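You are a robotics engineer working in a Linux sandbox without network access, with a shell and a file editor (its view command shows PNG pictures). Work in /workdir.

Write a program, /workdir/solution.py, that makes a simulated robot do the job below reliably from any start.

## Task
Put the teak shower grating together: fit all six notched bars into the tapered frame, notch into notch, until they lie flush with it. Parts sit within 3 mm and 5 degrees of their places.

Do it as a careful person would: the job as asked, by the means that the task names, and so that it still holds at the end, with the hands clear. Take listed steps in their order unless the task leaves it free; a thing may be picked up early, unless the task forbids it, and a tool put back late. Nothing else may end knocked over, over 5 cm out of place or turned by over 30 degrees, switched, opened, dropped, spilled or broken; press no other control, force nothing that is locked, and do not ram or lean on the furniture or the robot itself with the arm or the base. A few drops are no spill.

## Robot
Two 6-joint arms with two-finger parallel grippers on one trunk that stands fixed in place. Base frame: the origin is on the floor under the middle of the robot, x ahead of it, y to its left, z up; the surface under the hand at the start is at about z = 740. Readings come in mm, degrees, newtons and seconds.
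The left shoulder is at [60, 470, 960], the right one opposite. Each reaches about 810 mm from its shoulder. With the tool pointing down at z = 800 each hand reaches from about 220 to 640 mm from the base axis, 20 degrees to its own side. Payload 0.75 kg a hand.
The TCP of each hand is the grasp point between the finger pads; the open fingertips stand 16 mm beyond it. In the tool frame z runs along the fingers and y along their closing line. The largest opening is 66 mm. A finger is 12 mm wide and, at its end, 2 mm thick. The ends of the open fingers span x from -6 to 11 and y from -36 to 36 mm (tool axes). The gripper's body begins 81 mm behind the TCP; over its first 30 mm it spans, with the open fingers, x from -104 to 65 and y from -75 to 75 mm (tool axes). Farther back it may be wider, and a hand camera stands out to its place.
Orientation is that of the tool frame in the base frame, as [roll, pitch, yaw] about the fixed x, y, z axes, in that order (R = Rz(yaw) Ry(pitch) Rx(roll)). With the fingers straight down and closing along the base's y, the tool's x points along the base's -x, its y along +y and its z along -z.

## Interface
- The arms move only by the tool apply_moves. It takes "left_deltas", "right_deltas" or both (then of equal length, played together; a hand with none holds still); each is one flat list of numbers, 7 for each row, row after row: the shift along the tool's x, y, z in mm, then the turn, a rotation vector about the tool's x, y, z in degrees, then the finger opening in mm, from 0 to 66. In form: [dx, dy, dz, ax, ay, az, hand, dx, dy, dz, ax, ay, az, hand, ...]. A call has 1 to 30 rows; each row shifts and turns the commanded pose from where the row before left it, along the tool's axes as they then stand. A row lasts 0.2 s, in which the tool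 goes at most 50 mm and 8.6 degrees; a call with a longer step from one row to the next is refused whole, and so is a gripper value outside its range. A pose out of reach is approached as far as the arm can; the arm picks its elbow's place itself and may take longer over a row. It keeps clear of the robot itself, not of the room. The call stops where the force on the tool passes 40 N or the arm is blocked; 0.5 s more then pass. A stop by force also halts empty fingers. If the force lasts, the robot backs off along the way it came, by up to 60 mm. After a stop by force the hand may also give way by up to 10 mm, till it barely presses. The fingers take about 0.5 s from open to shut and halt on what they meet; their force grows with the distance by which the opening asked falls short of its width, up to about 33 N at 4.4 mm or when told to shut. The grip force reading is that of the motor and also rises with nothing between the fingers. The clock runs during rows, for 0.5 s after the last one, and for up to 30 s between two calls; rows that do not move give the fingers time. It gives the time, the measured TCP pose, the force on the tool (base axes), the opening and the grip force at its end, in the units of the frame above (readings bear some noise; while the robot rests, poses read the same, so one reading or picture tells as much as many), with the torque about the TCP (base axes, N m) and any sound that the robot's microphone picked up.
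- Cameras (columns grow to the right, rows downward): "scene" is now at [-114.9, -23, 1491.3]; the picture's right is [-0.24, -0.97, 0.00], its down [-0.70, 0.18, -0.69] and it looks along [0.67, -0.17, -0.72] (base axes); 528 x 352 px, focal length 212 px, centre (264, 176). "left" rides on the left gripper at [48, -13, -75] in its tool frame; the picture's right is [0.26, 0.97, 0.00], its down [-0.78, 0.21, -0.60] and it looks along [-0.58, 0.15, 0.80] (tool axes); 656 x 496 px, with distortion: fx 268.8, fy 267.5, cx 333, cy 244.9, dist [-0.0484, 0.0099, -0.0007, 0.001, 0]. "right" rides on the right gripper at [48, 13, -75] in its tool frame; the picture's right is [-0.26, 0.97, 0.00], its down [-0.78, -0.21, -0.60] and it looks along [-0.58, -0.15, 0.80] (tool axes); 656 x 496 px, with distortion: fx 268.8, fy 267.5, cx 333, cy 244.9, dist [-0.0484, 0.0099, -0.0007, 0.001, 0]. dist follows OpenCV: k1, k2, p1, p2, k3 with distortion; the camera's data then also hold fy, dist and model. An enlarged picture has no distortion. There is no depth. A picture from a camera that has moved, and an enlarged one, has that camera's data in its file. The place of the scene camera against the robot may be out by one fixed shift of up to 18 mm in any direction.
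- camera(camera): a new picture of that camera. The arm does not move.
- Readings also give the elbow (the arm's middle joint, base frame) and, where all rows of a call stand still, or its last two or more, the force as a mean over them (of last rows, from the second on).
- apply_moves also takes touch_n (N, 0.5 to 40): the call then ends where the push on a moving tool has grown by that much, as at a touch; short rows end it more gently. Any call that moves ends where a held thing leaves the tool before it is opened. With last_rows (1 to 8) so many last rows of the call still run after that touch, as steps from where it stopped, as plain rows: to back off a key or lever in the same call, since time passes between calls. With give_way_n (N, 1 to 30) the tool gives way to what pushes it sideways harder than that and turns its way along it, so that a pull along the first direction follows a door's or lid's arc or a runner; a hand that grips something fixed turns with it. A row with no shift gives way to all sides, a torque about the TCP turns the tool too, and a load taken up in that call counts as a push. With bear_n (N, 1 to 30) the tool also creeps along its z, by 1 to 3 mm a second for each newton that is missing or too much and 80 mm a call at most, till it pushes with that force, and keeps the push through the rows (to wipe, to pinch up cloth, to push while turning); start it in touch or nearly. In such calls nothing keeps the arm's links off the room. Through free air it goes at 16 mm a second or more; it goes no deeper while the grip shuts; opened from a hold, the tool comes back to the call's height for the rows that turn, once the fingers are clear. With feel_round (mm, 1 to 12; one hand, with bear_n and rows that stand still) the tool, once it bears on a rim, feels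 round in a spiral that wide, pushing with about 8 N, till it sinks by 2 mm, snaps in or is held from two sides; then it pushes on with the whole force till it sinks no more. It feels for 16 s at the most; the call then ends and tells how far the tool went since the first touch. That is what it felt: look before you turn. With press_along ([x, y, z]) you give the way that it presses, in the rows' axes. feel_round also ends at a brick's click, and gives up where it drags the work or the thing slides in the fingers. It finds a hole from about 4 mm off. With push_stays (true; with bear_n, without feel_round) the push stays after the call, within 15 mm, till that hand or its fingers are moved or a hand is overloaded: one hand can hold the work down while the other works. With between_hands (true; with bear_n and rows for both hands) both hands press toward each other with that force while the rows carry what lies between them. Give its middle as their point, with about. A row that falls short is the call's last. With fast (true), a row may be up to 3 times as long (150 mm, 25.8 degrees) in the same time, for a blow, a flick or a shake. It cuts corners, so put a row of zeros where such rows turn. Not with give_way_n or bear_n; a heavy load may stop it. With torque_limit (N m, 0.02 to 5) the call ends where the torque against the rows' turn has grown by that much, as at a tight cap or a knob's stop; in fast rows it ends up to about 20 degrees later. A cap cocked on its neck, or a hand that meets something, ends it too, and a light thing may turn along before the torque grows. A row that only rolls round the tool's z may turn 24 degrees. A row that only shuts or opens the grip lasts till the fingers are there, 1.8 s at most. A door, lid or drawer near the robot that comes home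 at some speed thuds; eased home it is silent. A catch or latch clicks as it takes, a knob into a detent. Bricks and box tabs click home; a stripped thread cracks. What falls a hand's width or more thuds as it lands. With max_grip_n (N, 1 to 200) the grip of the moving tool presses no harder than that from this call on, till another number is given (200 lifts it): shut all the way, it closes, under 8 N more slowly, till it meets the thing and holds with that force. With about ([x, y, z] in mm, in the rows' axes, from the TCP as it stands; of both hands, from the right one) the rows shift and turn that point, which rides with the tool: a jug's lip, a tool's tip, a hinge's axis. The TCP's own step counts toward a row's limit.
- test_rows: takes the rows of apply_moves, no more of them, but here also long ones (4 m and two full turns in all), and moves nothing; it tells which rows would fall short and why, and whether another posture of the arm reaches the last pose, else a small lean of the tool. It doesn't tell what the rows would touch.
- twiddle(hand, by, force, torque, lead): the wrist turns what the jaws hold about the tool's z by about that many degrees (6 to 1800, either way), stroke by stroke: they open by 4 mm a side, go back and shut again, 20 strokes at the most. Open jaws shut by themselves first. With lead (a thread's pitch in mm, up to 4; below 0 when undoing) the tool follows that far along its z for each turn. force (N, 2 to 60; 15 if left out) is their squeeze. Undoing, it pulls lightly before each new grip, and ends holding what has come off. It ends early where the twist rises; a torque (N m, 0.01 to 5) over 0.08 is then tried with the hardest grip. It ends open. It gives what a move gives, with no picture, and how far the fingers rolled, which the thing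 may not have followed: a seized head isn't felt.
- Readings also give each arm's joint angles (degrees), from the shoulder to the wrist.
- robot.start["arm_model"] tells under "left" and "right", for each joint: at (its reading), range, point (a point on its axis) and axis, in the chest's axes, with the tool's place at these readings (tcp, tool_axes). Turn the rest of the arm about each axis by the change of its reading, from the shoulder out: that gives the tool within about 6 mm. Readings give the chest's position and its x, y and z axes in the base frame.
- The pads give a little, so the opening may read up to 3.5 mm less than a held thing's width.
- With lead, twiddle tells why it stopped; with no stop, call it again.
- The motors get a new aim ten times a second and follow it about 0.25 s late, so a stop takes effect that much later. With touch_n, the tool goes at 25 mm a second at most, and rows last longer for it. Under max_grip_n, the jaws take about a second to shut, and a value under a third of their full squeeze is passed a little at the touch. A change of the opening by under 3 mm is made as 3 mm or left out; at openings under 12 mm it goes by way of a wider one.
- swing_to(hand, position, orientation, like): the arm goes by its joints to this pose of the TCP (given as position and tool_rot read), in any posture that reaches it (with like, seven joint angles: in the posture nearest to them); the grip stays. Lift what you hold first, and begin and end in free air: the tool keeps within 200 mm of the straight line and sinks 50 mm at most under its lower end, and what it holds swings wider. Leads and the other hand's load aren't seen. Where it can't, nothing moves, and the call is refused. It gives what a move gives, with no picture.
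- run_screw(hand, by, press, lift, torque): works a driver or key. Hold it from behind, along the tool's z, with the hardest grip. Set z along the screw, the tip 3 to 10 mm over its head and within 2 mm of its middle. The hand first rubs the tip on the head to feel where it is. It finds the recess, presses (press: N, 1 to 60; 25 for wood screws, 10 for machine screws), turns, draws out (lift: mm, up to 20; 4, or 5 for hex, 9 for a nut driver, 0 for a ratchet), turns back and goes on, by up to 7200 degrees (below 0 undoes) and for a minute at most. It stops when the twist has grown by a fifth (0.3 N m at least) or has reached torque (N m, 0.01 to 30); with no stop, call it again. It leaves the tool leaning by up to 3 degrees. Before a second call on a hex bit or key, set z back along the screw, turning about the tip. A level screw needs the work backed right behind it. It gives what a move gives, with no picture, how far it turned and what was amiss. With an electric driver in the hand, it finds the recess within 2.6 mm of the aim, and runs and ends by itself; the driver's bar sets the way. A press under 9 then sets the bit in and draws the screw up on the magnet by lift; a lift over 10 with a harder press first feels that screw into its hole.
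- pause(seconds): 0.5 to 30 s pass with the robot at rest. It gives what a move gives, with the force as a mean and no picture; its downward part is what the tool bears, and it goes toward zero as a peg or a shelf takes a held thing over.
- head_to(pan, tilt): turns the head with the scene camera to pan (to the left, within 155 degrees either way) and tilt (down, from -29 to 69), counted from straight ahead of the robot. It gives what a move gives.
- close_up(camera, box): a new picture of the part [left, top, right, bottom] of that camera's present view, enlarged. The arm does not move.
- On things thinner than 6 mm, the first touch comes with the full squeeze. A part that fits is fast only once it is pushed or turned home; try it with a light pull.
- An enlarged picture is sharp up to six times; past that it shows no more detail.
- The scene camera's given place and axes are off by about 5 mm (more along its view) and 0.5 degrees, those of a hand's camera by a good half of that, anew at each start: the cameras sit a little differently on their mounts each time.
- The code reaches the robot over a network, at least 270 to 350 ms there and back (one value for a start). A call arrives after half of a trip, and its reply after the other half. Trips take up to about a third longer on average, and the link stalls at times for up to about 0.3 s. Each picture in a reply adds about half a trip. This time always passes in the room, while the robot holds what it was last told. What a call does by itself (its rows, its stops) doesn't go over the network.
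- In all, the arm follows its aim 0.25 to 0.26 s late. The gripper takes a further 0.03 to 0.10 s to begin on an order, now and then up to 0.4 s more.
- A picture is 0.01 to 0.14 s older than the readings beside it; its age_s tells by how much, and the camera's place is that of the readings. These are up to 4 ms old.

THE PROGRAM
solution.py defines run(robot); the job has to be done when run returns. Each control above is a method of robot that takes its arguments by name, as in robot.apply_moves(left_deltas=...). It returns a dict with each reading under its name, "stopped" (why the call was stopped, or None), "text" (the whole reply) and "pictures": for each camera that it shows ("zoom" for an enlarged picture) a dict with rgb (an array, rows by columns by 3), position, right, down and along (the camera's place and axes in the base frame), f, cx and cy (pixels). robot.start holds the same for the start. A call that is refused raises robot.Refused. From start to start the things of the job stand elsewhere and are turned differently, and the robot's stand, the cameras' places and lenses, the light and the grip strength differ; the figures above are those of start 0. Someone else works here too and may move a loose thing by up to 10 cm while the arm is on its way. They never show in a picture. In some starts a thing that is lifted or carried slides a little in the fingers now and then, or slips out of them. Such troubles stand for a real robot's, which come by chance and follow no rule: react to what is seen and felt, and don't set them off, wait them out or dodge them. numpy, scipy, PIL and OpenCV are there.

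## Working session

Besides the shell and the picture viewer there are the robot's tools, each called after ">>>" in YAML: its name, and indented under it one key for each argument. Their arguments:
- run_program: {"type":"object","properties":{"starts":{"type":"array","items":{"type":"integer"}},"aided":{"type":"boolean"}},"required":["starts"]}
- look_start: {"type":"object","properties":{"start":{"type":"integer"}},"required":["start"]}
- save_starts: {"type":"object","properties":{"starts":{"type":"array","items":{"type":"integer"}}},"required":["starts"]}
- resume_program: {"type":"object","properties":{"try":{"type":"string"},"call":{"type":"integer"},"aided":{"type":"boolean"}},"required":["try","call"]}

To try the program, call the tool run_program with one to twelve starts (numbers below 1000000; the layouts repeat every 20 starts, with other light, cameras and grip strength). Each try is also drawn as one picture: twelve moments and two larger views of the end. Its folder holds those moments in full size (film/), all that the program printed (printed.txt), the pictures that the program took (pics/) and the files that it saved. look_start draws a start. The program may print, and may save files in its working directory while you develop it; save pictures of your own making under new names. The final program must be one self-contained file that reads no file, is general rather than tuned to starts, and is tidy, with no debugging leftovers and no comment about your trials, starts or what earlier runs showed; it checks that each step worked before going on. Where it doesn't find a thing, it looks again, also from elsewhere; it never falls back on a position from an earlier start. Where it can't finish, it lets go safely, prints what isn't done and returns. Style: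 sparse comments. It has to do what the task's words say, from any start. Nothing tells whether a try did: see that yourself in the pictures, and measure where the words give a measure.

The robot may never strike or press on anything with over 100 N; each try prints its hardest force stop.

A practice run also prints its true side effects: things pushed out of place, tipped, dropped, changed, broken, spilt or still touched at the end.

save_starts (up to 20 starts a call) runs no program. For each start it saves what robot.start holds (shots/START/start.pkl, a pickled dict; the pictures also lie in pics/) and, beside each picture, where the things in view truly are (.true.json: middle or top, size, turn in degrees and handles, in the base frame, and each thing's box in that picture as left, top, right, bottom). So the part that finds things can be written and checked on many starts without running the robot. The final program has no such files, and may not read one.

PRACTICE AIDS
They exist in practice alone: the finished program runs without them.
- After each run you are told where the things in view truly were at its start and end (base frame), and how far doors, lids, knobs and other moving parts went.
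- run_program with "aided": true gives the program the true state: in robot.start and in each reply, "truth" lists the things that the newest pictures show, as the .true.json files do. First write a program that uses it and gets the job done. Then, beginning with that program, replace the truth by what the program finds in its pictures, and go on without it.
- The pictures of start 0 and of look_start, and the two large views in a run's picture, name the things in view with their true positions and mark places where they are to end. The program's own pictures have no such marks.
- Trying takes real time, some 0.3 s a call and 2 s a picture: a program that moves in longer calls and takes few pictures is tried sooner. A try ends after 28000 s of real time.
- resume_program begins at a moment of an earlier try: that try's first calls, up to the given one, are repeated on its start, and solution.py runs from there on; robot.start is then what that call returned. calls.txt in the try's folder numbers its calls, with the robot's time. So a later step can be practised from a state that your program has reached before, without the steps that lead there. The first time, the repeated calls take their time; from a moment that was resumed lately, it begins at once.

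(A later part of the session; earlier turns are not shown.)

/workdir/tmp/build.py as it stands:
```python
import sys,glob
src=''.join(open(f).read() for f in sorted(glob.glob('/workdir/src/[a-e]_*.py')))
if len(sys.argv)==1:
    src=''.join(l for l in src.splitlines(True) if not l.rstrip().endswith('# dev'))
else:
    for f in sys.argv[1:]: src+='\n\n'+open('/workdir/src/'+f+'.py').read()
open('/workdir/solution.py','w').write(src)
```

```bash
cd /workdir && cat src/d_eyes.py
```

```text
LYING = shifted(z=FELT + SIDE / 2)
FLUSH = shifted(z=-SIDE / 2)
# How far a pose may be out: along x, y, z and about them.
HEAD_SPREAD = [8, 8, 8, 0.4, 0.4, 0.4]
RESTING = np.array([1, 1, 0.2, 0.15, 0.05, 0.5])
SEATED = np.array([0.2, 0.2, 0.1, 0.1, 0.03, 0.06])
UNSETTLED = np.array([1.5, 1, 1.5, 1.5, 0.8, 0.5])
ON_FELT = np.array([1.5, 1.2, 0.2, 0.1, 0.05, 0.8])
ON_PILE = np.array([1.5, 1.2, 1.2, 7, 2.5, 0.8])
Guess = namedtuple('Guess', 'merit score bar pose roll mitre cov')


class Bar(Body):
    """A bar; its shape is rolled by quarter turns and swung end for end within its axes."""

    def __init__(self, belief, kind):
        super().__init__(belief, LYING, RESTING)
        self.kind, self.found, self.seated, self.failures = kind, False, False, 0
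        shape = bar_shape(kind)
        self.shapes = [[shape.rotated(turned(roll=90 * k) @ turned(yaw=yaw)) for yaw in (0, 180)] for k in range(4)]
        self.length = 2 * shape.corners[..., 0].max()
        self.set_roll(0)

    def set_roll(self, roll):
        self.roll, self.rolls, self.mitre = roll, np.zeros(4), 0.0

    @property
    def shape(self):
        return self.shapes[self.roll][int(self.mitre < 0)]

    def slots(self):
        if self.kind == 'bearer':
            return [shifted(y=y) @ turned(yaw=yaw) @ FLUSH for y in (0, PITCH, -PITCH) for yaw in (0, 180)]
        return [shifted(x=SLAT_X[self.kind]) @ turned(yaw=90 if self.mitre < 0 else -90) @ FLUSH]

    def box(self, margin=0.0):
        return apply(self.world(), CUBE * (np.array([self.length, SIDE, SIDE]) / 2 + margin))

    def core(self):
        return apply(self.world(), np.linspace(-1, 1, 41)[:, None] * [self.length / 2, 0, 0])

    def way_up(self):
        """The side toward which the bar has to be rolled."""
        return (0, 1, 1, -1)[self.roll]

    def tilt(self):
        return np.arctan2(*self.world()[2, 1:3]) / RAD

    def righted(self):
        """The pose to grip by; the fingers turn a strongly tilted bar part of the way themselves."""
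        return self.world() @ turned(roll=np.clip(self.tilt(), -22, 22) - self.tilt())

    def distance_to(self, T):
        ends = [(-100, 0, 0), (100, 0, 0), (0, SIDE / 2, 0), (0, -SIDE / 2, 0)]
        return norm(apply(self.world(), ends) - apply(T, ends), axis=1).max()

    def lies_on(self, other):
        u, v, w = apply(inv(other.world()), self.core()).T
        return self is not other and ((abs(u) < other.length / 2 + 8) & (abs(v) < 19) & (w > 8)).any() and \
            self.world()[2, 3] > other.world()[2, 3]

    def over_frame(self):
        x, y, _ = self.core().T
        return ((abs(x) < 120) & (abs(y) < 133 - TAPER * x)).any()

    def check_seat(self):
        slot = min(self.slots(), key=self.distance_to)
        self.seated = bool(self.roll == 0 and self.distance_to(slot) < 2)
        if self.seated:
            self.local = slot
            self.forget(SEATED)


class Eyes:
    """Takes the pictures and keeps the belief about frame, bars, cameras and arms."""

    def __init__(self, robot):
        self.robot, self.belief = robot, Belief()
        self.frame = Body(self.belief, np.eye(4), [0.01] * 3 + [0.001] * 3)
        self.board = Body(self.belief, np.eye(4), [0.01] * 6)
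        self.frame.shape, self.board.shape = frame_shape(), board_shape()
        self.base = Body(self.belief, shifted(-500, 0, -778), [15, 15, 8, 0.1, 0.1, 2])
        self.head = Body(self.belief, camera_pose(robot.start['pictures']['scene']), HEAD_SPREAD, self.base)
        self.arms = [Arm(self.belief, robot, name, self.base) for name in ('left', 'right')]
        self.bars = [Bar(self.belief, kind) for kind in ['bearer'] * 3 + list(SLAT_X)]
        self.random = np.random.default_rng(0)
        self.whole = self.tiles = self.earlier = None
        self.seen = []

    def things(self):
        return [self.frame] + [bar for bar in self.bars if bar.found]

    def lost(self):
        return [bar for bar in self.bars if not bar.found]

    def stir(self):
        for bar in self.bars:
            if bar.parent is None and not bar.seated:
                bar.loosen([0.8, 0.8, 0, 0, 0, 0.4])

    def sights(self, views, bodies=None):
        things = self.things()
        return [Sight(view, body, things + [self.board]) for view in views for body in bodies or things]

    def zoom(self, camera, box):
        return self.robot.close_up(camera=camera, box=box)['pictures']['zoom']

    def scene_view(self, points):
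        whole = View(self.whole, self.head)
        uv = whole.pixels(points)
        size = whole.size * np.clip((np.ptp(uv, axis=0) / whole.size).max(), 1 / 6, 1)
        low = np.clip((uv.min(0) + uv.max(0) - size) / 2, 0, whole.size - size)
        box = np.r_[low, low + size].round().astype(int).tolist()
        return self.masked(self.zoom('scene', box))

    def masked(self, picture):
        view = View(picture, self.head)
        view.hidden = view.cover([hull for arm in self.arms for hull in arm.hulls()], 2)
        self.head.loosen([0.1] * 3 + [0.01] * 3)
        return view

    def frame_view(self):
        return self.scene_view(CUBE * [120, 150, 22])

    def board_view(self):
        """The whole board in one sharp picture, put together from enlarged ones."""
        rows = [[self.zoom('scene', box) for box in row] for row in self.tiles]
        return self.masked(dict(rows[0][0], rgb=np.vstack([np.hstack([p['rgb'] for p in row]) for row in rows])))

    def hand_view(self, arm):
        height, width = self.robot.start['pictures'][arm.name]['rgb'].shape[:2]
        picture = self.zoom(arm.name, [0, 0, width, height])
        arm.locate(camera_pose(picture) @ inv(arm.mount))
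        arm.loosen(0.06 + 0.003 * norm(arm.q - arm.looked_at))
        arm.looked_at = arm.q
        view = View(picture, arm.camera)
        if arm.gap > 30 and arm.finger_fits < 3:
            arm.shape = FingerEdges(arm.fingers())
            self.belief.fit(lambda: [FingerSight(view, arm)])
            arm.finger_fits += 1
        view.hidden = view.cover([apply(arm.world(), part) for part in arm.fingers()], 3)
        return view

    def fit(self, views, vital, enough=0.7, tries=1):
        """Fits everything to the views; tells whether the vital bodies were seen well enough."""
        saved, best = self.belief.save(), (-1, None, None)
        for attempt in range(tries):
            first = np.linalg.cholesky(self.belief.cov) @ self.random.normal(size=len(self.belief.cov))
            sights = self.belief.fit(lambda: self.sights(views), first if attempt else None)
            score = min(agreement([s for s in sights if s.body in group]) for group in vital)
            best = max(best, (score, self.belief.save(), sights), key=lambda entry: entry[0])
            self.belief.restore(saved)
            if score > enough + 0.08:
                break
        score, state, self.seen = best
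        if score > enough:
            self.belief.restore(state)
            for bar in self.bars:
                if bar.found and not bar.seated and self.agreement(bar) > 0.6:
                    self.weigh_turns(views, bar)
            self.seen = self.sights(views)
        return score > enough

    def agreement(self, body):
        return agreement([s for s in self.seen if s.body is body])

    def support(self, views, bar, part=lambda shape: 1):
        return sum(np.sum((s.matches() - 0.6) * (part(bar.shape) + np.zeros(len(bar.shape.points)))[s.keep])
                   for s in self.sights(views, [bar]))

    def weigh_turns(self, views, bar):
        """Gathers evidence on which face of a bar is up, and on which side of a slat is the narrow one."""
        roll, mitre, votes = bar.roll, bar.mitre, []
        for bar.roll in range(4):
            bar.rolls = bar.rolls + np.eye(4)[bar.roll] * self.support(views, bar)
        bar.roll = int(bar.rolls.argmax())
        if bar.kind != 'bearer':
            upright = bar.shapes[0][0]
            shoulder = (abs(upright.points[:, 0]) > bar.length / 2 - 16) & (upright.points[:, 2] < -0.5) & \
                       (abs(upright.along[:, 0]) < 0.9)
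            for bar.mitre in (1, -1):
                votes.append(self.support(views, bar, lambda shape: shoulder))
            bar.mitre = mitre * (bar.roll == roll) + votes[0] - votes[1]

    def find_frame(self):
        """Matches the frame's outline to the scene, turning the head if need be."""
        pan, tilt = self.robot.start['head pan, tilt']
        for turn in (0, 20, -20, 0):
            if self.whole is not None:
                self.robot.head_to(pan=pan + turn, tilt=tilt + 4)
            self.whole = self.robot.camera(camera='scene')['pictures']['scene']
            self.base.local, self.head.local = shifted(-500, 0, -778), camera_pose(self.whole)
            self.base.forget([15, 15, 8, 0.1, 0.1, 2])
            self.head.forget(HEAD_SPREAD)
            view = View(self.whole, self.head)
            wood, points = view.from_above(view.wood, (400, 700), FELT / 2, 4)
            _, (i, j), yaw = max(best_place(cv2.filter2D(wood, -1, frame_pattern(yaw)), yaw)
                                 for yaw in range(0, 360, 4))
            self.base.local = inv(shifted(*points[i, j, :2]) @ turned(yaw=yaw)) @ self.base.local
            if self.fit([self.frame_view()], [[self.frame]], tries=4):
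                self.tiles = tiles(view, CUBE * np.r_[BOARD + 25, 20] + [0, 0, FELT + 15])
                return
        raise Trouble('the frame was not found')

    def survey(self):
        """Checks that each bar is where it was, and searches for those that are not."""
        for _ in range(2):
            if self.tiles is None:
                self.find_frame()
            view = self.board_view()
            self.stir()
            if self.fit([view], [[self.frame]], 0.55, tries=2):
                break
            self.tiles = self.earlier = None
        else:
            raise Trouble('the frame is not in view')
        self.drop_unseen(0.68)
        self.search(view, self.earlier)
        if not self.lost():
            self.earlier = view, self.known(view)

    def drop_unseen(self, enough):
        """Counts the loose bars as lost that the last fit should have seen and didn't."""
        unseen = [sight.body for sight in self.seen if sight.body is not self.frame and not sight.body.seated and
                  len(sight.keep) > 80 and agreement([sight]) < enough]
        for bar in unseen:
            bar.found = False
        return unseen

    def known(self, view):
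        """The pixels that show anything but felt, as far as is known."""
        parts = [apply(thing.world(), corners) for thing in self.things() + [self.board]
                 for corners in thing.shape.corners]
        felt = [CUBE * [42, 49, 0] + [x, y, FELT] for x in range(-126, 127, 84) for y in range(-343, 344, 98)]
        return np.maximum(view.cover(parts, 1), 1 - view.cover(felt, 0))

    def search(self, view, earlier=None):
        """Looks for lost bars in the wood that is not accounted for, or that has changed."""
        changed = view.changes(earlier[0]) * earlier[1] if earlier and self.lost() else 0
        tried = []
        while len(tried) < 3 and self.lost():
            search = Search(self, view, np.maximum(1 - self.known(view), changed) * (1 - view.hidden))
            stripe = search.stripe(tried)
            if stripe is None:
                return
            guess = search.identify(stripe, {bar.kind: bar for bar in self.lost()}.values())
            print('   trial', guess.bar.kind, round(guess.merit), round(guess.score, 2), guess.pose[:3, 3], rotation_vector(guess.pose[:3, :3]), guess.roll, stripe[:2, 3])  # dev
            if guess.score < 0.66:
                tried.append(stripe)
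                continue
            bar = guess.bar
            bar.set_roll(guess.roll)
            bar.local, bar.found, bar.mitre = guess.pose, True, guess.mitre
            bar.forget(RESTING / 2, guess.cov)
            changed = changed * (1 - view.cover([bar.box()], 1))


class Search:
    """Finds which bar lies how, where a view shows strange wood."""

    REACH = 22

    def __init__(self, eyes, view, strange):
        self.eyes, self.view, self.eye = eyes, view, view.camera.world()[:3, 3]
        self.fresh = np.pad((view.wood * strange)[1:-1, 1:-1], 1).astype(np.float32)
        near = cv2.dilate(self.fresh, np.ones((5, 5)))
        sharp = [np.clip(norm(slope, axis=2) / 12, 0, 1) for slope in slopes(view.rgb, 8)] * 2
        steps = [np.clip(-6 * np.minimum(a, b), 0.7 * c, 1)
                 for a, b, c in zip(slopes(view.wood, 16), slopes(self.fresh, 16), sharp)]
        maps = [cv2.GaussianBlur(cv2.dilate(edges * near, np.ones((3, 3))), (0, 0), 1) for edges in sharp + steps]
        maps = np.pad(maps, [(0, 0)] + [(self.REACH, self.REACH)] * 2)
        self.windows = sliding_window_view(maps, (2 * self.REACH + 1,) * 2, axis=(1, 2))
        _, self.grid = view.from_above(self.fresh, BOARD + 100, FELT, 2)
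        sky, points = np.array([0, 0, 1e4]), self.grid.reshape(-1, 3)
        share = np.min([thing.first_hit(sky, points - sky) for thing in eyes.things() + [eyes.board]], axis=0)
        floor = FELT - 12 * (abs(points[:, :2]) > BOARD + 9).any(1)
        self.ground = np.maximum(sky[2] + share * (FELT - sky[2]), floor).reshape(self.grid.shape[:2])

    def stripe(self, tried):
        """The pose of the plainest bar-sized stripe that has not been tried."""
        image, points = self.view.from_above(self.fresh, BOARD + 80, -8, 2)
        yaws, scores = range(0, 180, 3), []
        for yaw in yaws:
            u, v = abs(np.array(grid(64, 2, yaw)))
            pattern = even((u < 110) & (v < 10)) - even((u < 110) & (abs(v - 24) < 6)) / 2
            scores.append(cv2.filter2D(image, -1, pattern, borderType=cv2.BORDER_CONSTANT))
        scores = np.array(scores)
        for T in tried:
            alike = abs(wrap(2 * (np.array(yaws) - bearing(T[:3, 0])))) < 30
            scores[alike[:, None, None] & (abs(apply(inv(T), points)) < [110, 18, 1]).all(2)] = 0
        k, i, j = np.unravel_index(scores.argmax(), scores.shape)
        return shifted(*points[i, j]) @ turned(yaw=yaws[k]) if scores.max() > 0.2 else None

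    def identify(self, stripe, bars):
        """The best guess at the bar in a stripe: as lying on the felt, and if that is poor, as lying on things."""
        guesses, saved = [], self.eyes.belief.save()
        for piled, rolls, pitches in ((False, range(0, 360, 90), [0]), (True, np.arange(16) * 22.5, range(-12, 13, 4))):
            for bar in bars:
                starts = sorted((self.scan(bar, stripe, roll, pitches, piled) for roll in rolls), key=lambda s: -s[0])
                guesses += [self.refine(bar, T, roll, piled) for _, T, roll in starts[:2 + 2 * piled]]
                self.eyes.belief.restore(saved)
            best = max(guesses, key=lambda guess: guess.merit)
            if best.score > 0.85:
                break
        return best

    def raised(self, T, height):
        """The pose moved along the line of sight."""
        return shifted(*(self.eye - T[:3, 3]) / (self.eye[2] - T[2, 3]) * height) @ T

    def scan(self, bar, stripe, roll, pitches, piled):
        """Tries a bar's edges at all places and turns near a stripe."""
        bar.set_roll(int((roll + 45) // 90 % 4))
        tilt, best = turned(roll=wrap(roll - 90 * bar.roll)), (-np.inf,)
        middle = self.raised(stripe, LYING[2, 3] + 10 * piled - stripe[2, 3])
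        bar.local = middle @ tilt
        sight = Sight(self.view, bar, [])
        weights = np.where(abs(bar.shape.along[sight.keep, 0]) > 0.9, 0.4, 1).astype(np.float32)
        step = (self.view.pixels(middle[:3, 3] + np.eye(3)[:2]) - self.view.pixels(middle[:3, 3])).T
        for yaw, pitch in itertools.product(np.arange(-4.5, 5, 1.5), pitches):
            bar.local = middle @ turned(pitch=pitch, yaw=yaw) @ tilt
            sight.place()
            kind = np.round(bearing(sight.across) / 22.5).astype(int) % 16 + 16 * sight.outermost
            u, v = np.clip(np.round(sight.uv), 0, self.view.size - 1).astype(int).T
            scores = np.tensordot(weights, self.windows[kind, v, u], 1) - 0.55 * weights.sum()
            shift = np.array(np.unravel_index(scores.argmax(), scores.shape))[::-1] - self.REACH
            T, hover = shifted(*np.linalg.solve(step, shift)) @ bar.local, 0
            if piled:
                T, hover = self.rest(bar, T)
            best = max(best, (scores.max() - hover, T, bar.roll), key=lambda entry: entry[0])
        return best

    def ground_under(self, points):
        cells = np.clip(np.round((points - self.grid[0, 0])[..., :2] / 2), 0, np.array(self.ground.shape) - 1)
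        return self.ground[tuple(np.moveaxis(cells.astype(int), -1, 0))]

    def hover(self, bar, poses):
        """How far the worse half of a bar hangs over or sinks into what lies under it, in each pose."""
        inner = (bar.shape.points - 2 * bar.shape.outward)[::3]
        points = inner @ poses[:, :3, :3].transpose(0, 2, 1) + poses[:, None, :3, 3]
        gaps = points[..., 2] - 2 - self.ground_under(points)
        return np.max([abs(gaps[:, side * inner[:, 0] > -12].min(1)) for side in (1, -1)], axis=0)

    def rest(self, bar, T):
        heights = np.arange(-24, 25, 2)
        poses = np.array([self.raised(T, height) for height in heights])
        hover = self.hover(bar, poses) + 0.1 * abs(heights)
        return poses[hover.argmin()], hover.min()

    def refine(self, bar, T, roll, piled):
        eyes, view = self.eyes, self.view
        bar.local = T
        bar.set_roll(roll)
        depth = np.r_[(self.raised(T, 1) - T)[:3, 3] @ T[:3, :3], 0, 0, 0] * piled
        for looseness in (8, 2):
            if piled:
                bar.local, _ = self.rest(bar, bar.local)
            bar.forget(ON_PILE if piled else ON_FELT, np.outer(depth, depth) * looseness ** 2)
            eyes.belief.fit(lambda: eyes.sights([view], [bar]))
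            bar.rolls = np.zeros(4)
            eyes.weigh_turns([view], bar)
        sight, = eyes.sights([view], [bar])
        matches, lengthwise = sight.matches(), abs(bar.shape.along[sight.keep, 0]) > 0.9
        hover, new = self.hover(bar, bar.local[None])[0], sample(self.fresh, view.pixels(bar.core())[None]).mean()
        alone = np.ptp(self.ground_under(apply(bar.local, bar.shape.points + 3 * bar.shape.outward))) < 2
        doubt = 8 + 25 * alone + 2 * min(hover, 10) if piled else 30 * (hover > 5)
        score = min(matches[part].sum() / (part.sum() + 3) for part in (lengthwise, ~lengthwise))
        merit = np.sum((matches - 0.6) * np.where(lengthwise, 0.4, 1)) + 40 * new - doubt
        score *= (new > 0.3) * (1 - 0.15 * (doubt >= 30))
        return Guess(merit, score, bar, bar.local, bar.roll, bar.mitre, 4 * bar.cov() + 25 * np.outer(depth, depth))


def tiles(view, points):
    """Rows of boxes, each a quarter of the view wide and high, that cover these points."""
    uv, size = view.pixels(points), view.size // 4
    count = np.minimum(np.ceil(np.ptp(uv, axis=0) / size), 4).astype(int)
    low = np.clip((uv.min(0) + uv.max(0) - count * size) // 2, 0, view.size - count * size).astype(int)
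    return [[np.r_[low + size * (i, j), low + size * (i + 1, j + 1)].tolist() for i in range(count[0])]
            for j in range(count[1])]


def slopes(image, count):
    """How the image rises in each of this many directions, 22.5 degrees apart."""
    dx, dy = cv2.Sobel(image, -1, 1, 0) / 8, cv2.Sobel(image, -1, 0, 1) / 8
    return [dx * float(np.cos(angle)) + dy * float(np.sin(angle)) for angle in np.arange(count) * 22.5 * RAD]


def grid(half, scale, yaw):
    x, y = np.mgrid[-half:half + 1, -half:half + 1] * scale
    c, s = np.cos(yaw * RAD), np.sin(yaw * RAD)
    return c * x + s * y, c * y - s * x


def even(mask):
    return (mask / mask.sum()).astype(np.float32)


def best_place(score, yaw):
    return score.max(), np.unravel_index(score.argmax(), score.shape), yaw


def frame_pattern(yaw):
    x, y = grid(56, 4, yaw)
    out = np.maximum(abs(x) - 103, abs(y) - 116 + TAPER * x)
    return even(abs(out) < 13) - even((out < -20) & (out > -45)) / 2 - even((out > 22) & (out < 42)) / 2
```

```bash
cd /workdir && cat src/e_job.py
```

```text
GRIP_DEPTH = 13.5
# The middle of the pads' hold, in tool axes.
PAD = np.array([3.5, 0, 14.4 - GRIP_DEPTH / 2])
IN_HAND = np.array([1.5, 0.7, 1.5, 0.7, 1.0, 0.7])
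Grips = namedtuple('Grips', 'poses along cost')
Plan = namedtuple('Plan', 'cost arm bar grip')


def grips(places, leans):
    """Tool poses in a bar's axes, with the place along the bar and a cost for each."""
    options = list(itertools.product(places, (0, 180), leans))
    poses = [shifted(s, 0, (SIDE - GRIP_DEPTH) / 2) @ turned(pitch=lean, yaw=yaw) @ DOWN @ shifted(*-PAD)
             for s, yaw, lean in options]
    along, _, lean = np.array(options, float).T
    return Grips(np.array(poses), along, (lean / 11) ** 2 + 2 * (abs(along) > PITCH))


FITTING = grips((25, -25), (0, -7, 7, -14, 14))
MOVING = grips((25, -25, 72, -72), (0, -10, 10, -20, 20, -32))


def tipped(side):
    """Tips a bar toward this side, about its lower edge."""
    edge = shifted(0, side * SIDE / 2, -SIDE / 2)
    return edge @ turned(roll=-36 * side) @ inv(edge)


def above(T, height):
    return shifted(z=max(0, height - T[2, 3])) @ T


def cheapest(plans):
    return min(plans, key=lambda plan: plan.cost, default=Plan(np.inf, None, None, None))


class Planner(Eyes):
    """Chooses arms, grips, slots and places by their costs."""

    def fitter(self):
        return min(self.arms, key=lambda arm: arm.posture(DOWN)[0])

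    def obstacles(self, bar):
        return np.concatenate([apply(thing.world(), thing.shape.points) for thing in self.things() if thing is not bar])

    def room(self, bar, along):
        """The free width on either side of a bar, at each place where the fingers may come down."""
        u, v, w = apply(inv(bar.righted()), self.obstacles(bar)).T
        near = (w > SIDE / 2 - GRIP_DEPTH + 2) & (abs(u - np.array(along)[:, None]) < 12)
        return np.array([np.where(near & (v * side > 0), abs(v), 60).min(1) for side in (1, -1)]) - SIDE / 2

    def reach_costs(self, arm, bar, options):
        """The cost of each grip; after a failure, chance makes another one the best."""
        chance = self.random.uniform(0.3, 1, len(options.cost)) * min(2 * bar.failures, 6)
        return options.cost + chance + arm.strain(bar.righted() @ options.poses)

    def pick_costs(self, arm, bar, options):
        room = self.room(bar, options.along).min(0)
        return self.reach_costs(arm, bar, options) + (np.maximum(22 - room, 0) / 7) ** 2 + 100 * (room < 5)

    def free_slots(self, bar):
        taken = [other.world()[:3, 3] for other in self.bars if other.seated and other.kind == bar.kind]
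        return [slot for slot in bar.slots() if all(norm(middle - slot[:3, 3]) > 15 for middle in taken)]

    def fitting_costs(self, bar):
        """For each grip, the cost of the best slot; a slat of unknown direction may have to be turned."""
        arm = self.fitter()
        cost = np.min([arm.strain(slot @ FITTING.poses) for slot in self.free_slots(bar)], axis=0)
        if bar.kind != 'bearer' and abs(bar.mitre) < 4:
            cost = (cost + np.minimum(arm.strain(bar.slots()[0] @ turned(yaw=180) @ FITTING.poses), 8)) / 2
        return cost

    def tightness(self, bar, places):
        """A cost of laying the bar at each place; infinite where it doesn't fit."""
        steps = np.linspace(-1, 1, 17)[:, None] * (bar.length / 2 - 7)
        line = places[:, None, :2, 3] + steps * places[:, None, :2, 0]
        keep = (abs(line) < BOARD - 14).all((1, 2)) & (abs(places[:, :2, 3]) > [120, 140]).any(1)
        tall, low = (cKDTree(points[:, :2]).query(line[keep], distance_upper_bound=40)[0] - SIDE / 2
                     for points in (self.obstacles(bar), self.board.shape.points))
        tight = sum((np.maximum(want - gaps.min(1), 0) / unit) ** 2
                    for gaps, want, unit in ((tall, 12, 4), (tall[:, 4:13], 24, 6), (low, 11, 4)))
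        cost = np.full(len(places), np.inf)
        cost[keep] = np.where(np.minimum(tall, low).min(1) > 4, tight, np.inf)
        return cost

    def spots(self, bar):
        """Poses in which a bar may be let go, each with a cost for tightness and for the step that follows."""
        x, y, yaw = np.mgrid[-150:151:6, -372:373:12, 0:360:15].reshape(3, -1)
        places = np.array([turned(yaw=angle) @ LYING for angle in range(0, 360, 15)])[yaw // 15]
        places[:, :2, 3] = np.c_[x, y]
        near_edge = np.maximum(-places[:, :3, 3] @ self.base.world()[:3, 0] - 120, 0) / 20
        cost = self.tightness(bar, places) + near_edge
        places, cost = places[np.isfinite(cost)], cost[np.isfinite(cost)]
        side = bar.way_up()
        rests = places @ shifted(y=side * (SIDE + 4))
        if side:
            finger = np.array([(u, side * v, 0, 1) for u in (-60, -20, 20, 60) for v in (55, 80)])
            gaps = cKDTree(self.obstacles(bar)[:, :2]).query((places @ finger.T)[:, :2].transpose(0, 2, 1))[0]
            cost = cost + self.tightness(bar, rests) + (np.maximum(24 - gaps.min(1), 0) / 3) ** 2
            places = places @ tipped(side)
        onward = FITTING.cost + self.fitting_costs(bar) + self.fitter().strain(rests[:, None] @ FITTING.poses)
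        cost = cost + np.minimum(onward.min(1), 8 if side else 40)
        return places[np.isfinite(cost)], cost[np.isfinite(cost)]

    def fitting_plan(self, bar):
        cost = self.pick_costs(self.fitter(), bar, FITTING) + self.fitting_costs(bar)
        return Plan(cost.min(), self.fitter(), bar, cost.argmin())

    def moving_plan(self, bar):
        places, cost = self.spots(bar)
        costs = {arm: (cost[:, None] + arm.strain(places[:, None] @ MOVING.poses)).min(0, initial=np.inf) +
                 self.pick_costs(arm, bar, MOVING) for arm in self.arms}
        return cheapest(Plan(cost.min(), arm, bar, cost.argmin()) for arm, cost in costs.items())

    def dragging_plan(self, bar):
        free = self.room(bar, range(-100, 101, 20)).min(1).max()
        costs = {arm: self.reach_costs(arm, bar, MOVING) + 100 * (free < 12) for arm in self.arms}
        return cheapest(Plan(cost.min(), arm, bar, cost.argmin()) for arm, cost in costs.items())


class Job(Planner):
    """The steps of the job, each checked before the next."""

    def hold_over(self, arm, point, back=0.0):
        """Holds the open hand over a point, or this much nearer to the robot."""
        self.make_way(arm)
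        arm.opening = OPEN
        arm.move(above(arm.world(), 70), pose(self.base.world()[:3, :3], point) @ shifted(x=-back) @ DOWN, pace=45)

    def park(self, arm):
        goal = self.base.world() @ shifted(300, np.sign(arm.pivots[0, 1]) * 620, 960) @ DOWN
        if arm.miss(goal) > 60:
            arm.move(above(arm.world(), 70), goal, pace=45)

    def make_way(self, arm):
        self.park(self.arms[arm is self.arms[0]])

    def look_around(self):
        """Searches for lost bars with the hands' cameras."""
        for y in (-260, 0, 260):
            if self.lost():
                point = self.random.uniform([-20, y - 30, 140], [20, y + 30, 190])
                arm = min(self.arms, key=lambda arm: arm.posture(shifted(*point) @ DOWN)[0])
                self.hold_over(arm, point, 110)
                view = self.hand_view(arm)
                if self.fit([view], [self.things()], 0.6, tries=3):
                    self.search(view)

    def look_at(self, arm, bar):
        """Finds the hand against the bar that it is about to touch."""
        self.stir()
        roll, bar.found = bar.roll, self.fit([self.hand_view(arm)], [self.things(), [bar]], 0.62, tries=4)
        if not bar.found or bar.roll != roll:
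            raise Trouble('the %s does not lie as it was seen' % bar.kind)
        if self.drop_unseen(0.45):
            raise Trouble('a bar has been moved')

    def look_in_hand(self, arm):
        bar = arm.held
        views = [self.hand_view(arm), self.scene_view(bar.box(35))]
        self.stir()
        others = [thing for thing in self.things() if thing is not bar]
        for looseness in (0.7, 4):
            bar.loosen(IN_HAND * looseness)
            if self.fit(views, [others, [bar]], 0.68, tries=3):
                return True
        return False

    def approach(self, arm, bar, grip):
        """Brings the hand over its grip by sight; gives the tool's pose for each height over that."""
        def goal(height):
            return bar.righted() @ shifted(z=height) @ grip

        self.make_way(arm)
        arm.move(above(arm.world(), 70), goal(90 if arm.finger_fits == 0 else 65), pace=45)
        self.look_at(arm, bar)
        arm.move(goal(26), pace=20)
        self.look_at(arm, bar)
        return goal

    def pick(self, arm, bar, options, grip):
        room = self.room(bar, [options.along[grip]])[:, 0]
        play = np.clip(np.maximum(room / 2 - 1.2, room - 9), 1.5, 10)
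        arm.opening = SIDE + play.sum()
        goal = self.approach(arm, bar, shifted(y=(play[0] - play[1]) / 2) @ options.poses[grip])
        arm.move(goal(18), pace=5)
        arm.settle(goal(18), max(0.8, play.min() / 2))
        arm.move(goal(0), pace=6)
        arm.settle(goal(0), 1.8, 2)
        arm.set_opening(0, 5)
        if not arm.grips():
            raise Trouble('the %s was not gripped' % bar.kind)
        # The fingers centre the bar between them and square it up.
        T = inv(arm.world()) @ bar.world()
        ahead, side = T[:3, 0] * [1, 0, 1], np.array([0, np.sign(T[1, 1]), 0])
        bar.local = from_axes([ahead, side, np.cross(ahead, side)], T[:3, 3] * [1, 0, 1])
        bar.parent, arm.held = arm, bar
        bar.forget(IN_HAND)

    def carry(self, arm, place):
        """Carries the held bar over a place; tells whether it is then seen in the hand."""
        bar = arm.held
        height = self.obstacles(bar)[:, 2].max() + 30
        lifted = shifted(z=max(0, height - SIDE / 2 - bar.box()[:, 2].min())) @ bar.world()
        arm.move(arm.holding(lifted), arm.holding(above(place, height)), pace=28)
        if not arm.grips():
            raise Trouble('the %s has slipped out of the hand' % bar.kind)
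        return self.look_in_hand(arm)

    def let_go(self, arm):
        if arm.held is not None:
            arm.release().forget(UNSETTLED)
        arm.set_opening(max(31, arm.gap + 6), 4)
        arm.move(arm.world() @ shifted(z=-25), pace=10)

    def put_down(self, arm):
        """Lays the held bar on the felt, a quarter turn nearer to upright if it is not."""
        bar = arm.held
        places, cost = self.spots(bar)
        cost = cost + arm.strain(arm.holding(places)) + self.random.uniform(0, bar.failures, len(cost))
        if not np.isfinite(cost.min(initial=np.inf)):
            raise Trouble('there is no place for the %s' % bar.kind)
        place, roll = places[cost.argmin()], bar.roll
        seen = self.carry(arm, place)
        if bar.roll != roll:
            raise Trouble('the %s has another face up than it seemed' % bar.kind)
        arm.move(arm.holding(shifted(z=30) @ place), pace=10)
        arm.settle(arm.holding(shifted(z=28) @ place), 3)
        arm.move(arm.holding(shifted(z=4) @ place), pace=8)
        arm.press([arm.holding(place)], [0, 0, -3])
        if bar.way_up():
            self.roll_over(arm)
        else:
            self.let_go(arm)
            bar.local, bar.found = shifted(*bar.local[:2, 3]) @ turned(yaw=bearing(bar.local[:3, 0])) @ LYING, seen
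            bar.forget(RESTING * [2, 2, 1, 1, 1, 2])

    def roll_over(self, arm):
        """Lets go of a bar that stands tipped on an edge, and pushes it on over with the upper finger."""
        bar, start = arm.release(), arm.world()
        ahead = np.cross([0, 0, bar.way_up()], bar.world()[:3, 0])
        print('   tipped', bar.world()[:3, 3], bar.box()[:, 2].min(), arm.force, self.robot.n)  # dev
        bar.found = False
        arm.set_opening(29, 4)
        arm.move(*[shifted(*ahead * far + [0, 0, up]) @ start for far, up in ((6, 4), (22, 6), (28, 20))], pace=1.8)

    def move_bar(self, arm, bar, grip):
        self.pick(arm, bar, MOVING, grip)
        self.put_down(arm)

    def drag_bar(self, arm, bar, grip):
        """Drags a bar away from what it lies against, with the shut fingertips on its top."""
        left, right = self.room(bar, range(-100, 101, 20)).min(1)
        side = 1 if left > right else -1
        arm.opening = 40.0
        goal = self.approach(arm, bar, shifted(0, -4 * side, GRIP_DEPTH + 1.5) @ MOVING.poses[grip])
        arm.set_opening(0)
        arm.move(goal(4), pace=6)
        arm.settle(goal(3), 1.5)
        arm.press([goal(0)], [0, 0, -3], 1)
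        away = np.cross([0, 0, side], bar.world()[:3, 0]) * min(max(left, right) / 2 + 3, 20)
        arm.press([shifted(*away) @ goal(0)], [0, 0, -5], 1.5)
        bar.found = False
        arm.move(shifted(z=15) @ arm.world(), pace=5)

    def fit_bar(self, arm, bar, grip):
        self.pick(arm, bar, FITTING, grip)
        for way in (1, -1, 1):
            slots = self.free_slots(bar)
            tools = arm.holding(np.array(slots))
            cost = arm.strain(tools) - tools[:, :3, 0] @ arm.world()[:3, 0] / 4
            slot = slots[cost.argmin()]
            if np.isinf(cost.min()) or not self.carry(arm, slot):
                break
            along, _, height = apply(inv(bar.local), PAD)
            print('   in hand', round(along, 1), round(height, 1), round(bar.mitre), bar.roll)  # dev
            # The fingers have to come down between the bearers, and no deeper than the felt allows.
            if bar.roll or height < -3 or (bar.kind != 'bearer' and abs(abs(along) - PITCH / 2) > 5):
                break
            if any(np.allclose(slot, other) for other in bar.slots()) and self.insert(arm, slot, way):
                self.let_go(arm)
                self.check_seats([bar])
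                return
        bar.failures += 1
        self.put_down(arm)

    def insert(self, arm, slot, way):
        """Feels the bar into its slot: tilted so that an edge dips in, it slides along x, then along y."""
        bar = arm.held

        def at(x, y, z, roll=0.0, pitch=0.0):
            place = shifted(*slot[:3, 3] + [x * way, y * way, z]) @ turned(roll * way, pitch * way)
            return arm.holding(place @ pose(slot[:3, :3]))

        def slide(goals, force, pace):
            arm.press(goals, np.multiply(force, [way, way, 1]), pace)
            print('   slide', bar.world()[:3, 3] - slot[:3, 3], rotation_vector(bar.world()[:3, :3] @ slot[:3, :3].T), arm.force)  # dev
            return bar.world()[2, 3] - slot[2, 3]

        roll, pitch, top = (-3, 2, 19) if bar.kind == 'bearer' else (0, 3, 22.3)
        arm.move(at(-4.5, -4.5, 31, roll, pitch), pace=8)
        arm.settle(at(-4.5, -4.5, 30, roll, pitch), 2)
        slide([at(-4.5, -4.5, top, roll, pitch)], (0, 0, -4), 3)
        slide([at(1.5, -4.5, top, roll, pitch)], (4, 0, -5), 1.2)
        if slide([at(1, -4.5, 11, roll)], (2, 0, -5), 2.5) > 15:
            slide([at(x, -4.5, 11, roll) for x in (-1.5, 1)], (0, 0, -3), 1)
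        slide([at(0, 2.5, 11, roll)], (0, 4, -5), 1)
        if slide([at(0, 0.5, 0)], (0, 1, -6), 2.5) > 2:
            slide([at(x, y, 0) for x, y in ((0, -2), (-2, 0), (0, 2), (2, 0), (0, 0))], (0, 0, -3), 1)
        home = slide([], (0, 0, -11), 1) < 3
        slide([] if home else [arm.world()], (0, 0, -1), 3)
        self.base.loosen([0.7, 0.7, 0, 0, 0, 0.05])
        seen = self.look_in_hand(arm)
        print('   seen', seen, bar.world()[:3, 3] - slot[:3, 3], round(self.agreement(bar), 2), round(bar.distance_to(slot), 1))  # dev
        return bar.distance_to(slot) < 5 if seen else home

    def check_seats(self, bars):
        """Measures with the hand's and the scene camera whether these bars lie flush in their slots."""
        arm = self.fitter()
        for point in ((0, 0, 80), (-40, 20, 70)):
            self.hold_over(arm, point)
            for bar in bars:
                bar.seated = False
                bar.forget(UNSETTLED)
            if self.fit([self.hand_view(arm), self.frame_view()], [[self.frame]], 0.6, tries=3):
                for bar in bars:
                    print('   seat', bar.kind, round(self.agreement(bar), 2), round(min(map(bar.distance_to, bar.slots())), 1), bar.roll, round(bar.mitre))  # dev
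                    if self.agreement(bar) > 0.6:
                        bar.check_seat()
            bars = [bar for bar in bars if not bar.seated]
            if not bars:
                return

    def step(self):
        """Moves one bar on: first those that lie in the way, then the bearers, then the slats."""
        bearers_in = all(bar.seated for bar in self.bars if bar.kind == 'bearer')
        for bar in self.bars:
            bar.seated &= bearers_in or bar.kind == 'bearer'
        loose = [bar for bar in self.bars if bar.found and not bar.seated]
        due = [bar for bar in loose if (bar.kind != 'bearer') == bearers_in]
        free = [bar for bar in loose if not any(other.lies_on(bar) for other in loose)]
        in_way = [bar for bar in free if bar.over_frame() or any(bar.lies_on(other) for other in loose)]
        bars = in_way or [bar for bar in due if bar in free]
        fitting = [bar for bar in bars if bar in due and bar.roll == 0 and
                   not any(other.over_frame() for other in loose if other is not bar)]
        for action, planner, choices, limit in ((self.fit_bar, self.fitting_plan, fitting, 14),
                                                (self.move_bar, self.moving_plan, bars, 100),
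                                                (self.drag_bar, self.dragging_plan, bars, 100),
                                                (self.move_bar, self.moving_plan, bars, np.inf)):
            cost, arm, bar, grip = cheapest(map(planner, choices))
            if cost < limit:
                print('do', action.__name__, arm.name, bar.kind, bar.world()[:3, 3], rotation_vector(bar.world()[:3, :3]), bar.roll, round(cost, 1), grip, self.robot.n)  # dev
                try:
                    action(arm, bar, grip)
                except Trouble:
                    bar.failures += 1
                    raise
                return True
        return False

    def clear(self):
        """Lays down what a hand holds, and takes both hands away."""
        for arm in self.arms:
            for _ in range(3):
                if arm.held is not None and arm.grips():
                    arm.held.failures += 1
                    self.attempt(self.put_down, arm)
            if arm.held is not None:
                arm.held.found = False
                if arm.grips():
                    self.attempt(arm.sink)
            if arm.opening == 0:
                self.let_go(arm)
            self.park(arm)

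    def attempt(self, action, *arguments):
        try:
            return action(*arguments)
        except (Trouble, self.robot.Refused) as trouble:
            print('A step failed:', trouble)
            print('Again:', trouble, self.robot.n)  # dev

    def missing(self):
        return [bar.kind for bar in self.bars if not bar.seated]

    def advance(self):
        """One look and one step; gives False if there is nothing that can be done."""
        self.clear()
        self.survey()
        self.look_around()
        print('survey', [(b.kind[:3], b.found and b.world()[:3, 3].round().astype(int).tolist(), b.roll, round(float(b.mitre))) for b in self.bars if not b.seated])  # dev
        if self.missing():
            return self.step()
        self.check_seats(self.bars)
        self.finished = not self.missing()

    def work(self):
        self.finished, idle = False, 0
        for _ in range(45):
            idle = idle + 1 if self.attempt(self.advance) is False else 0
            if self.finished or idle == 3:
                break
        self.attempt(self.clear)


def run(robot):
    job = Job(robot)
    job.work()
    if job.finished:
        print('All six bars lie flush in the frame.')
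    else:
        print('Not done:', ', '.join(job.missing()) or 'the last check')
```

```bash
cd /workdir && python3 tmp/build.py dev && cat tmp/sum.sh tmp/replay.py tmp/lib.py tmp/pics2.py && ls runs
```

```text
for d in /workdir/runs/$1_*; do echo "== ${d##*/}"; grep -E '^(Again|do|   tipped|   seen|   seat|Traceback)' $d/trace.txt | grep -v 'Again: dropped' | awk '/^do/{printf "%s%s-%s%s@%s\n", substr($2,1,1),substr($3,1,1),substr($4,1,3),($(NF-3)>0?"r"$(NF-3):""),$NF; next} /seen True/{if ($NF<2.5) next} /seat/{if ($(NF-2)<1.4 && $(NF-3)>0.72) next} /DROP/{print "DROP"; next} /left the tool/{print "SLIP"; next} /tipped/{next} {print}' | sed 's/Again: //; s/does not lie as it was seen/not as seen/' | cut -c1-90 | tr '\n' '|' ; echo; done
from lib import *
import zlib
def getlog(d): return pickle.loads(zlib.decompress(open(d+'/log.pkz','rb').read()))
class Refused(Exception): pass
class Done(BaseException): pass
class Replay:
    Refused=Refused
    def __init__(s,d,stop=None):
        s.start,s.log=getlog(d); s.n=0; s.stop=stop
    def __getattr__(s,name):
        def call(**kw):
            if s.n>=len(s.log) or s.n==s.stop: raise Done()
            n,k,r=s.log[s.n]; s.n+=1
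            if n!=name: print('MISMATCH',s.n,n,name); raise Done()
            return r
        return call
import glob,sys,pickle,json,time
sys.path.insert(0,'/workdir/tmp')
for _f in sorted(glob.glob('/workdir/src/[a-e]_*.py')): exec(compile(open(_f).read(),_f,'exec'))
from util import load
from mont import mont
np.set_printoptions(suppress=True,linewidth=200,precision=2)
def draw(view,sights,s=1.5):
    im=cv2.resize(view.rgb[:,:,::-1].astype(np.uint8),None,fx=s,fy=s,interpolation=cv2.INTER_CUBIC)
    h=cv2.resize(view.hidden,im.shape[1::-1],interpolation=cv2.INTER_NEAREST).astype(np.uint8)
    cv2.drawContours(im,cv2.findContours(h,cv2.RETR_LIST,cv2.CHAIN_APPROX_NONE)[0],-1,(255,128,0),1)
    for t in sights:
        if t.view is not view or not len(t.keep): continue
        for u,m,f in zip(t.uv,t.matches(),t.on_felt):
            cv2.circle(im,tuple(np.round(((u+.5)*s-.5)*8).astype(int)),8,((255,255,0) if f else (0,255,0)) if m>.5 else (255,0,255),-1,cv2.LINE_AA,3)
    return im
import sys
from replay import *
d=sys.argv[1]; ns=eval(sys.argv[2]); cols=int(sys.argv[3]); W=int(sys.argv[4]) if len(sys.argv)>4 else 380
s,log=getlog(d); ims=[]
for i in ns:
    n,k,r=log[i-1]
    if n=='close_up':
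        im=r['pictures']['zoom']['rgb'][:,:,::-1].copy()
        im=cv2.resize(im,(W,int(im.shape[0]*W/im.shape[1])),interpolation=cv2.INTER_AREA)
        im=np.pad(im,((0,int(W*.78)-im.shape[0]),(0,0),(0,0)))
        cv2.putText(im,'%d %s'%(i,k['camera']),(5,20),0,.6,(0,255,255),2); ims.append(im)
while len(ims)%cols: ims.append(ims[0]*0)
cv2.imwrite('/workdir/tmp/m.png',np.vstack([np.hstack(ims[i:i+cols]) for i in range(0,len(ims),cols)]))
002_start1
003_start0
004_start0
005_start0
006_start0
007_start0
007_start4
007_start8
008_start0
008_start4
008_start8
009_start0
009_start4
009_start8
010_start0
010_start1
010_start2
010_start3
010_start4
010_start5
010_start6
010_start7
010_start8
010_start9
011_start3
012_start3
013_start3
014_start3
014_start5
015_start3
016_start3
017_start10
017_start11
017_start12
017_start13
018_start14
018_start15
018_start16
018_start17
018_start18
018_start19
```

>>> run_program:
  starts: [20,21,22,23,24,25]

```text
start 20: the program ran to its end; ended at 771 s after 513 calls; force stops 0; side effects: none; picture: runs/019_start20/film.png
truly, at the start (base frame, mm): notched teak bearer middle [495.0, 85.0, 763.0], turned -90.0 degrees; notched teak bearer middle [505.0, -530.0, 763.0], turned -90.0 degrees; notched teak bearer middle [515.0, -35.0, 763.0], turned -90.0 degrees; long teak cross slat middle [505.0, -590.0, 763.0], turned 0.0 degrees; medium teak cross slat middle [505.0, 25.0, 763.0], turned 180.0 degrees; short teak cross slat middle [505.0, -470.0, 763.0], turned -180.0 degrees; teak grating frame middle [505.0, -250.0, 765.0], turned -90.0 degrees; grating work board middle [505.0, -250.0, 750.0], turned -90.0 degrees
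truly, at the end (base frame, mm): notched teak bearer middle [504.0, -199.0, 767.0], turned 90.0 degrees; notched teak bearer middle [504.0, -299.0, 767.0], turned -90.0 degrees; notched teak bearer middle [504.0, -249.0, 767.0], turned -90.0 degrees; long teak cross slat middle [454.0, -249.0, 767.0], turned -90.0 degrees; medium teak cross slat middle [504.0, -250.0, 767.0], turned -90.0 degrees; short teak cross slat middle [554.0, -249.0, 767.0], turned -90.0 degrees
All six bars lie flush in the frame.
calls 513 cpu 40

start 21: the program ran to its end; ended at 921 s after 604 calls; force stops 0; side effects: none; picture: runs/019_start21/film.png
truly, at the start (base frame, mm): notched teak bearer middle [475.0, 181.0, 763.0], turned 97.0 degrees; notched teak bearer middle [405.0, -430.0, 763.0], turned -90.0 degrees; notched teak bearer middle [415.0, 65.0, 763.0], turned -90.0 degrees; long teak cross slat middle [405.0, -490.0, 763.0], turned 0.0 degrees; medium teak cross slat middle [405.0, 125.0, 763.0], turned 180.0 degrees; short teak cross slat middle [405.0, -370.0, 763.0], turned 180.0 degrees; teak grating frame middle [405.0, -150.0, 765.0], turned -90.0 degrees; grating work board middle [405.0, -150.0, 750.0], turned -90.0 degrees
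truly, at the end (base frame, mm): notched teak bearer middle [405.0, -99.0, 767.0], turned 90.0 degrees; notched teak bearer middle [405.0, -199.0, 767.0], turned -90.0 degrees; notched teak bearer middle [405.0, -149.0, 767.0], turned -90.0 degrees; long teak cross slat middle [356.0, -149.0, 767.0], turned -90.0 degrees; medium teak cross slat middle [406.0, -149.0, 767.0], turned -90.0 degrees; short teak cross slat middle [455.0, -150.0, 767.0], turned -90.0 degrees
All six bars lie flush in the frame.
calls 604 cpu 54

start 22: the program ran to its end; ended at 550 s after 359 calls; force stops 0; side effects: none; picture: runs/019_start22/film.png
truly, at the start (base frame, mm): notched teak bearer middle [455.0, 177.0, 763.0], turned -83.0 degrees; notched teak bearer middle [334.0, -420.0, 763.0], turned 83.0 degrees; notched teak bearer middle [415.0, 65.0, 763.0], turned -90.0 degrees; long teak cross slat middle [405.0, -490.0, 763.0], turned 0.0 degrees; medium teak cross slat middle [405.0, 125.0, 763.0], turned -180.0 degrees; short teak cross slat middle [405.0, -370.0, 763.0], turned -180.0 degrees; teak grating frame middle [405.0, -150.0, 765.0], turned -90.0 degrees; grating work board middle [405.0, -150.0, 750.0], turned -90.0 degrees
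truly, at the end (base frame, mm): notched teak bearer middle [405.0, -98.0, 767.0], turned -90.0 degrees; notched teak bearer middle [404.0, -198.0, 767.0], turned 90.0 degrees; notched teak bearer middle [404.0, -148.0, 767.0], turned -90.0 degrees; long teak cross slat middle [354.0, -148.0, 767.0], turned -90.0 degrees; medium teak cross slat middle [405.0, -148.0, 767.0], turned -90.0 degrees; short teak cross slat middle [454.0, -149.0, 767.0], turned -90.0 degrees
All six bars lie flush in the frame.
calls 359 cpu 25

start 23: the program ran to its end; ended at 572 s after 381 calls; force stops 0; side effects: none; picture: runs/019_start23/film.png
truly, at the start (base frame, mm): notched teak bearer middle [395.0, 135.0, 763.0], turned -90.0 degrees; notched teak bearer middle [405.0, -480.0, 763.0], turned -90.0 degrees; notched teak bearer middle [415.0, 15.0, 763.0], turned -90.0 degrees; long teak cross slat middle [405.0, -540.0, 763.0], turned 0.0 degrees; medium teak cross slat middle [405.0, 75.0, 763.0], turned 180.0 degrees; short teak cross slat middle [405.0, -420.0, 763.0], turned 180.0 degrees; teak grating frame middle [405.0, -200.0, 765.0], turned -90.0 degrees; grating work board middle [405.0, -200.0, 750.0], turned -90.0 degrees
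truly, at the end (base frame, mm): notched teak bearer middle [404.0, -149.0, 767.0], turned 90.0 degrees; notched teak bearer middle [405.0, -249.0, 767.0], turned -90.0 degrees; notched teak bearer middle [405.0, -199.0, 767.0], turned -90.0 degrees; long teak cross slat middle [355.0, -199.0, 767.0], turned -90.0 degrees; medium teak cross slat middle [404.0, -199.0, 767.0], turned -90.0 degrees; short teak cross slat middle [455.0, -199.0, 767.0], turned -90.0 degrees
All six bars lie flush in the frame.
calls 381 cpu 35

start 24: the program ran to its end; ended at 540 s after 375 calls; force stops 0; side effects: none; picture: runs/019_start24/film.png
truly, at the start (base frame, mm): notched teak bearer middle [395.0, 185.0, 763.0], turned -90.0 degrees; notched teak bearer middle [405.0, -430.0, 763.0], turned -90.0 degrees; notched teak bearer middle [415.0, 65.0, 763.0], turned -90.0 degrees; long teak cross slat middle [415.0, -505.0, 763.0], turned 176.0 degrees; medium teak cross slat middle [405.0, 125.0, 763.0], turned 180.0 degrees; short teak cross slat middle [405.0, -370.0, 763.0], turned 180.0 degrees; teak grating frame middle [405.0, -150.0, 765.0], turned -90.0 degrees; grating work board middle [405.0, -150.0, 750.0], turned -90.0 degrees
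truly, at the end (base frame, mm): notched teak bearer middle [404.0, -98.0, 767.0], turned -90.0 degrees; notched teak bearer middle [404.0, -198.0, 767.0], turned -90.0 degrees; notched teak bearer middle [404.0, -148.0, 767.0], turned -90.0 degrees; long teak cross slat middle [354.0, -149.0, 767.0], turned -90.0 degrees; medium teak cross slat middle [404.0, -148.0, 767.0], turned -90.0 degrees; short teak cross slat middle [454.0, -148.0, 767.0], turned -90.0 degrees
All six bars lie flush in the frame.
calls 375 cpu 27

start 25: the program ran to its end; ended at 567 s after 372 calls; force stops 0; side effects: none; picture: runs/019_start25/film.png
truly, at the start (base frame, mm): notched teak bearer middle [421.0, 166.0, 763.0], turned -80.0 degrees; notched teak bearer middle [405.0, -480.0, 763.0], turned -90.0 degrees; notched teak bearer middle [415.0, 15.0, 763.0], turned -90.0 degrees; long teak cross slat middle [405.0, -540.0, 763.0], turned 0.0 degrees; medium teak cross slat middle [356.0, 81.0, 763.0], turned -168.0 degrees; short teak cross slat middle [405.0, -420.0, 763.0], turned 180.0 degrees; teak grating frame middle [405.0, -200.0, 765.0], turned -90.0 degrees; grating work board middle [405.0, -200.0, 750.0], turned -90.0 degrees
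truly, at the end (base frame, mm): notched teak bearer middle [404.0, -149.0, 767.0], turned -90.0 degrees; notched teak bearer middle [404.0, -249.0, 767.0], turned -90.0 degrees; notched teak bearer middle [404.0, -199.0, 767.0], turned -90.0 degrees; long teak cross slat middle [354.0, -199.0, 767.0], turned -90.0 degrees; medium teak cross slat middle [404.0, -199.0, 767.0], turned -90.0 degrees; short teak cross slat middle [454.0, -199.0, 767.0], turned -90.0 degrees
All six bars lie flush in the frame.
calls 372 cpu 30
```

```bash
cd /workdir && bash tmp/sum.sh 019
```

```text
== 019_start20
fr-bea@12|SLIP|fr-bea@35|fr-bea@88|SLIP|fr-bea@115|ml-bea@160|fr-bea@197|fr-sho@243|fr-lon@289|ml-med@341|fr-med@374|SLIP|fr-med@397|SLIP|mr-medr3@418|fr-med@457|
== 019_start21
fr-bea@12|the bearer not as seen 18|fr-bea@24|ml-bea@63|fr-bea@96|ml-bea@141|fr-bea@172|fr-sho@219|SLIP|fr-lon@244|mr-shor2@287|mr-shor2@320|mr-shor2@353|mr-shor1@388|SLIP|mr-shor2@411|ml-med@440|fr-med@469|mr-shor1@520|fr-sho@553|
== 019_start22
fr-bea@12|ml-bea@55|fr-bea@88|ml-bea@133|fr-bea@164|fr-sho@203|fr-lon@244|ml-med@283|fr-med@312|
== 019_start23
fr-bea@12|fr-bea@53|ml-bea@94|the bearer not as seen 100|ml-bea@106|fr-bea@137|fr-sho@176|fr-lon@215|SLIP|fr-lon@240|ml-med@289|fr-med@324|
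== 019_start24
fr-bea@12|ml-bea@55|fr-bea@88|ml-bea@131|fr-bea@164|fr-lon@205|fr-sho@254|ml-med@295|fr-med@326|
== 019_start25
fr-bea@12|SLIP|fr-bea@35|fr-bea@78|the bearer not as seen 81|fr-bea@87|ml-bea@132|SLIP|ml-bea@155|fr-bea@190|fr-sho@235|fr-lon@274|fr-med@321|
```

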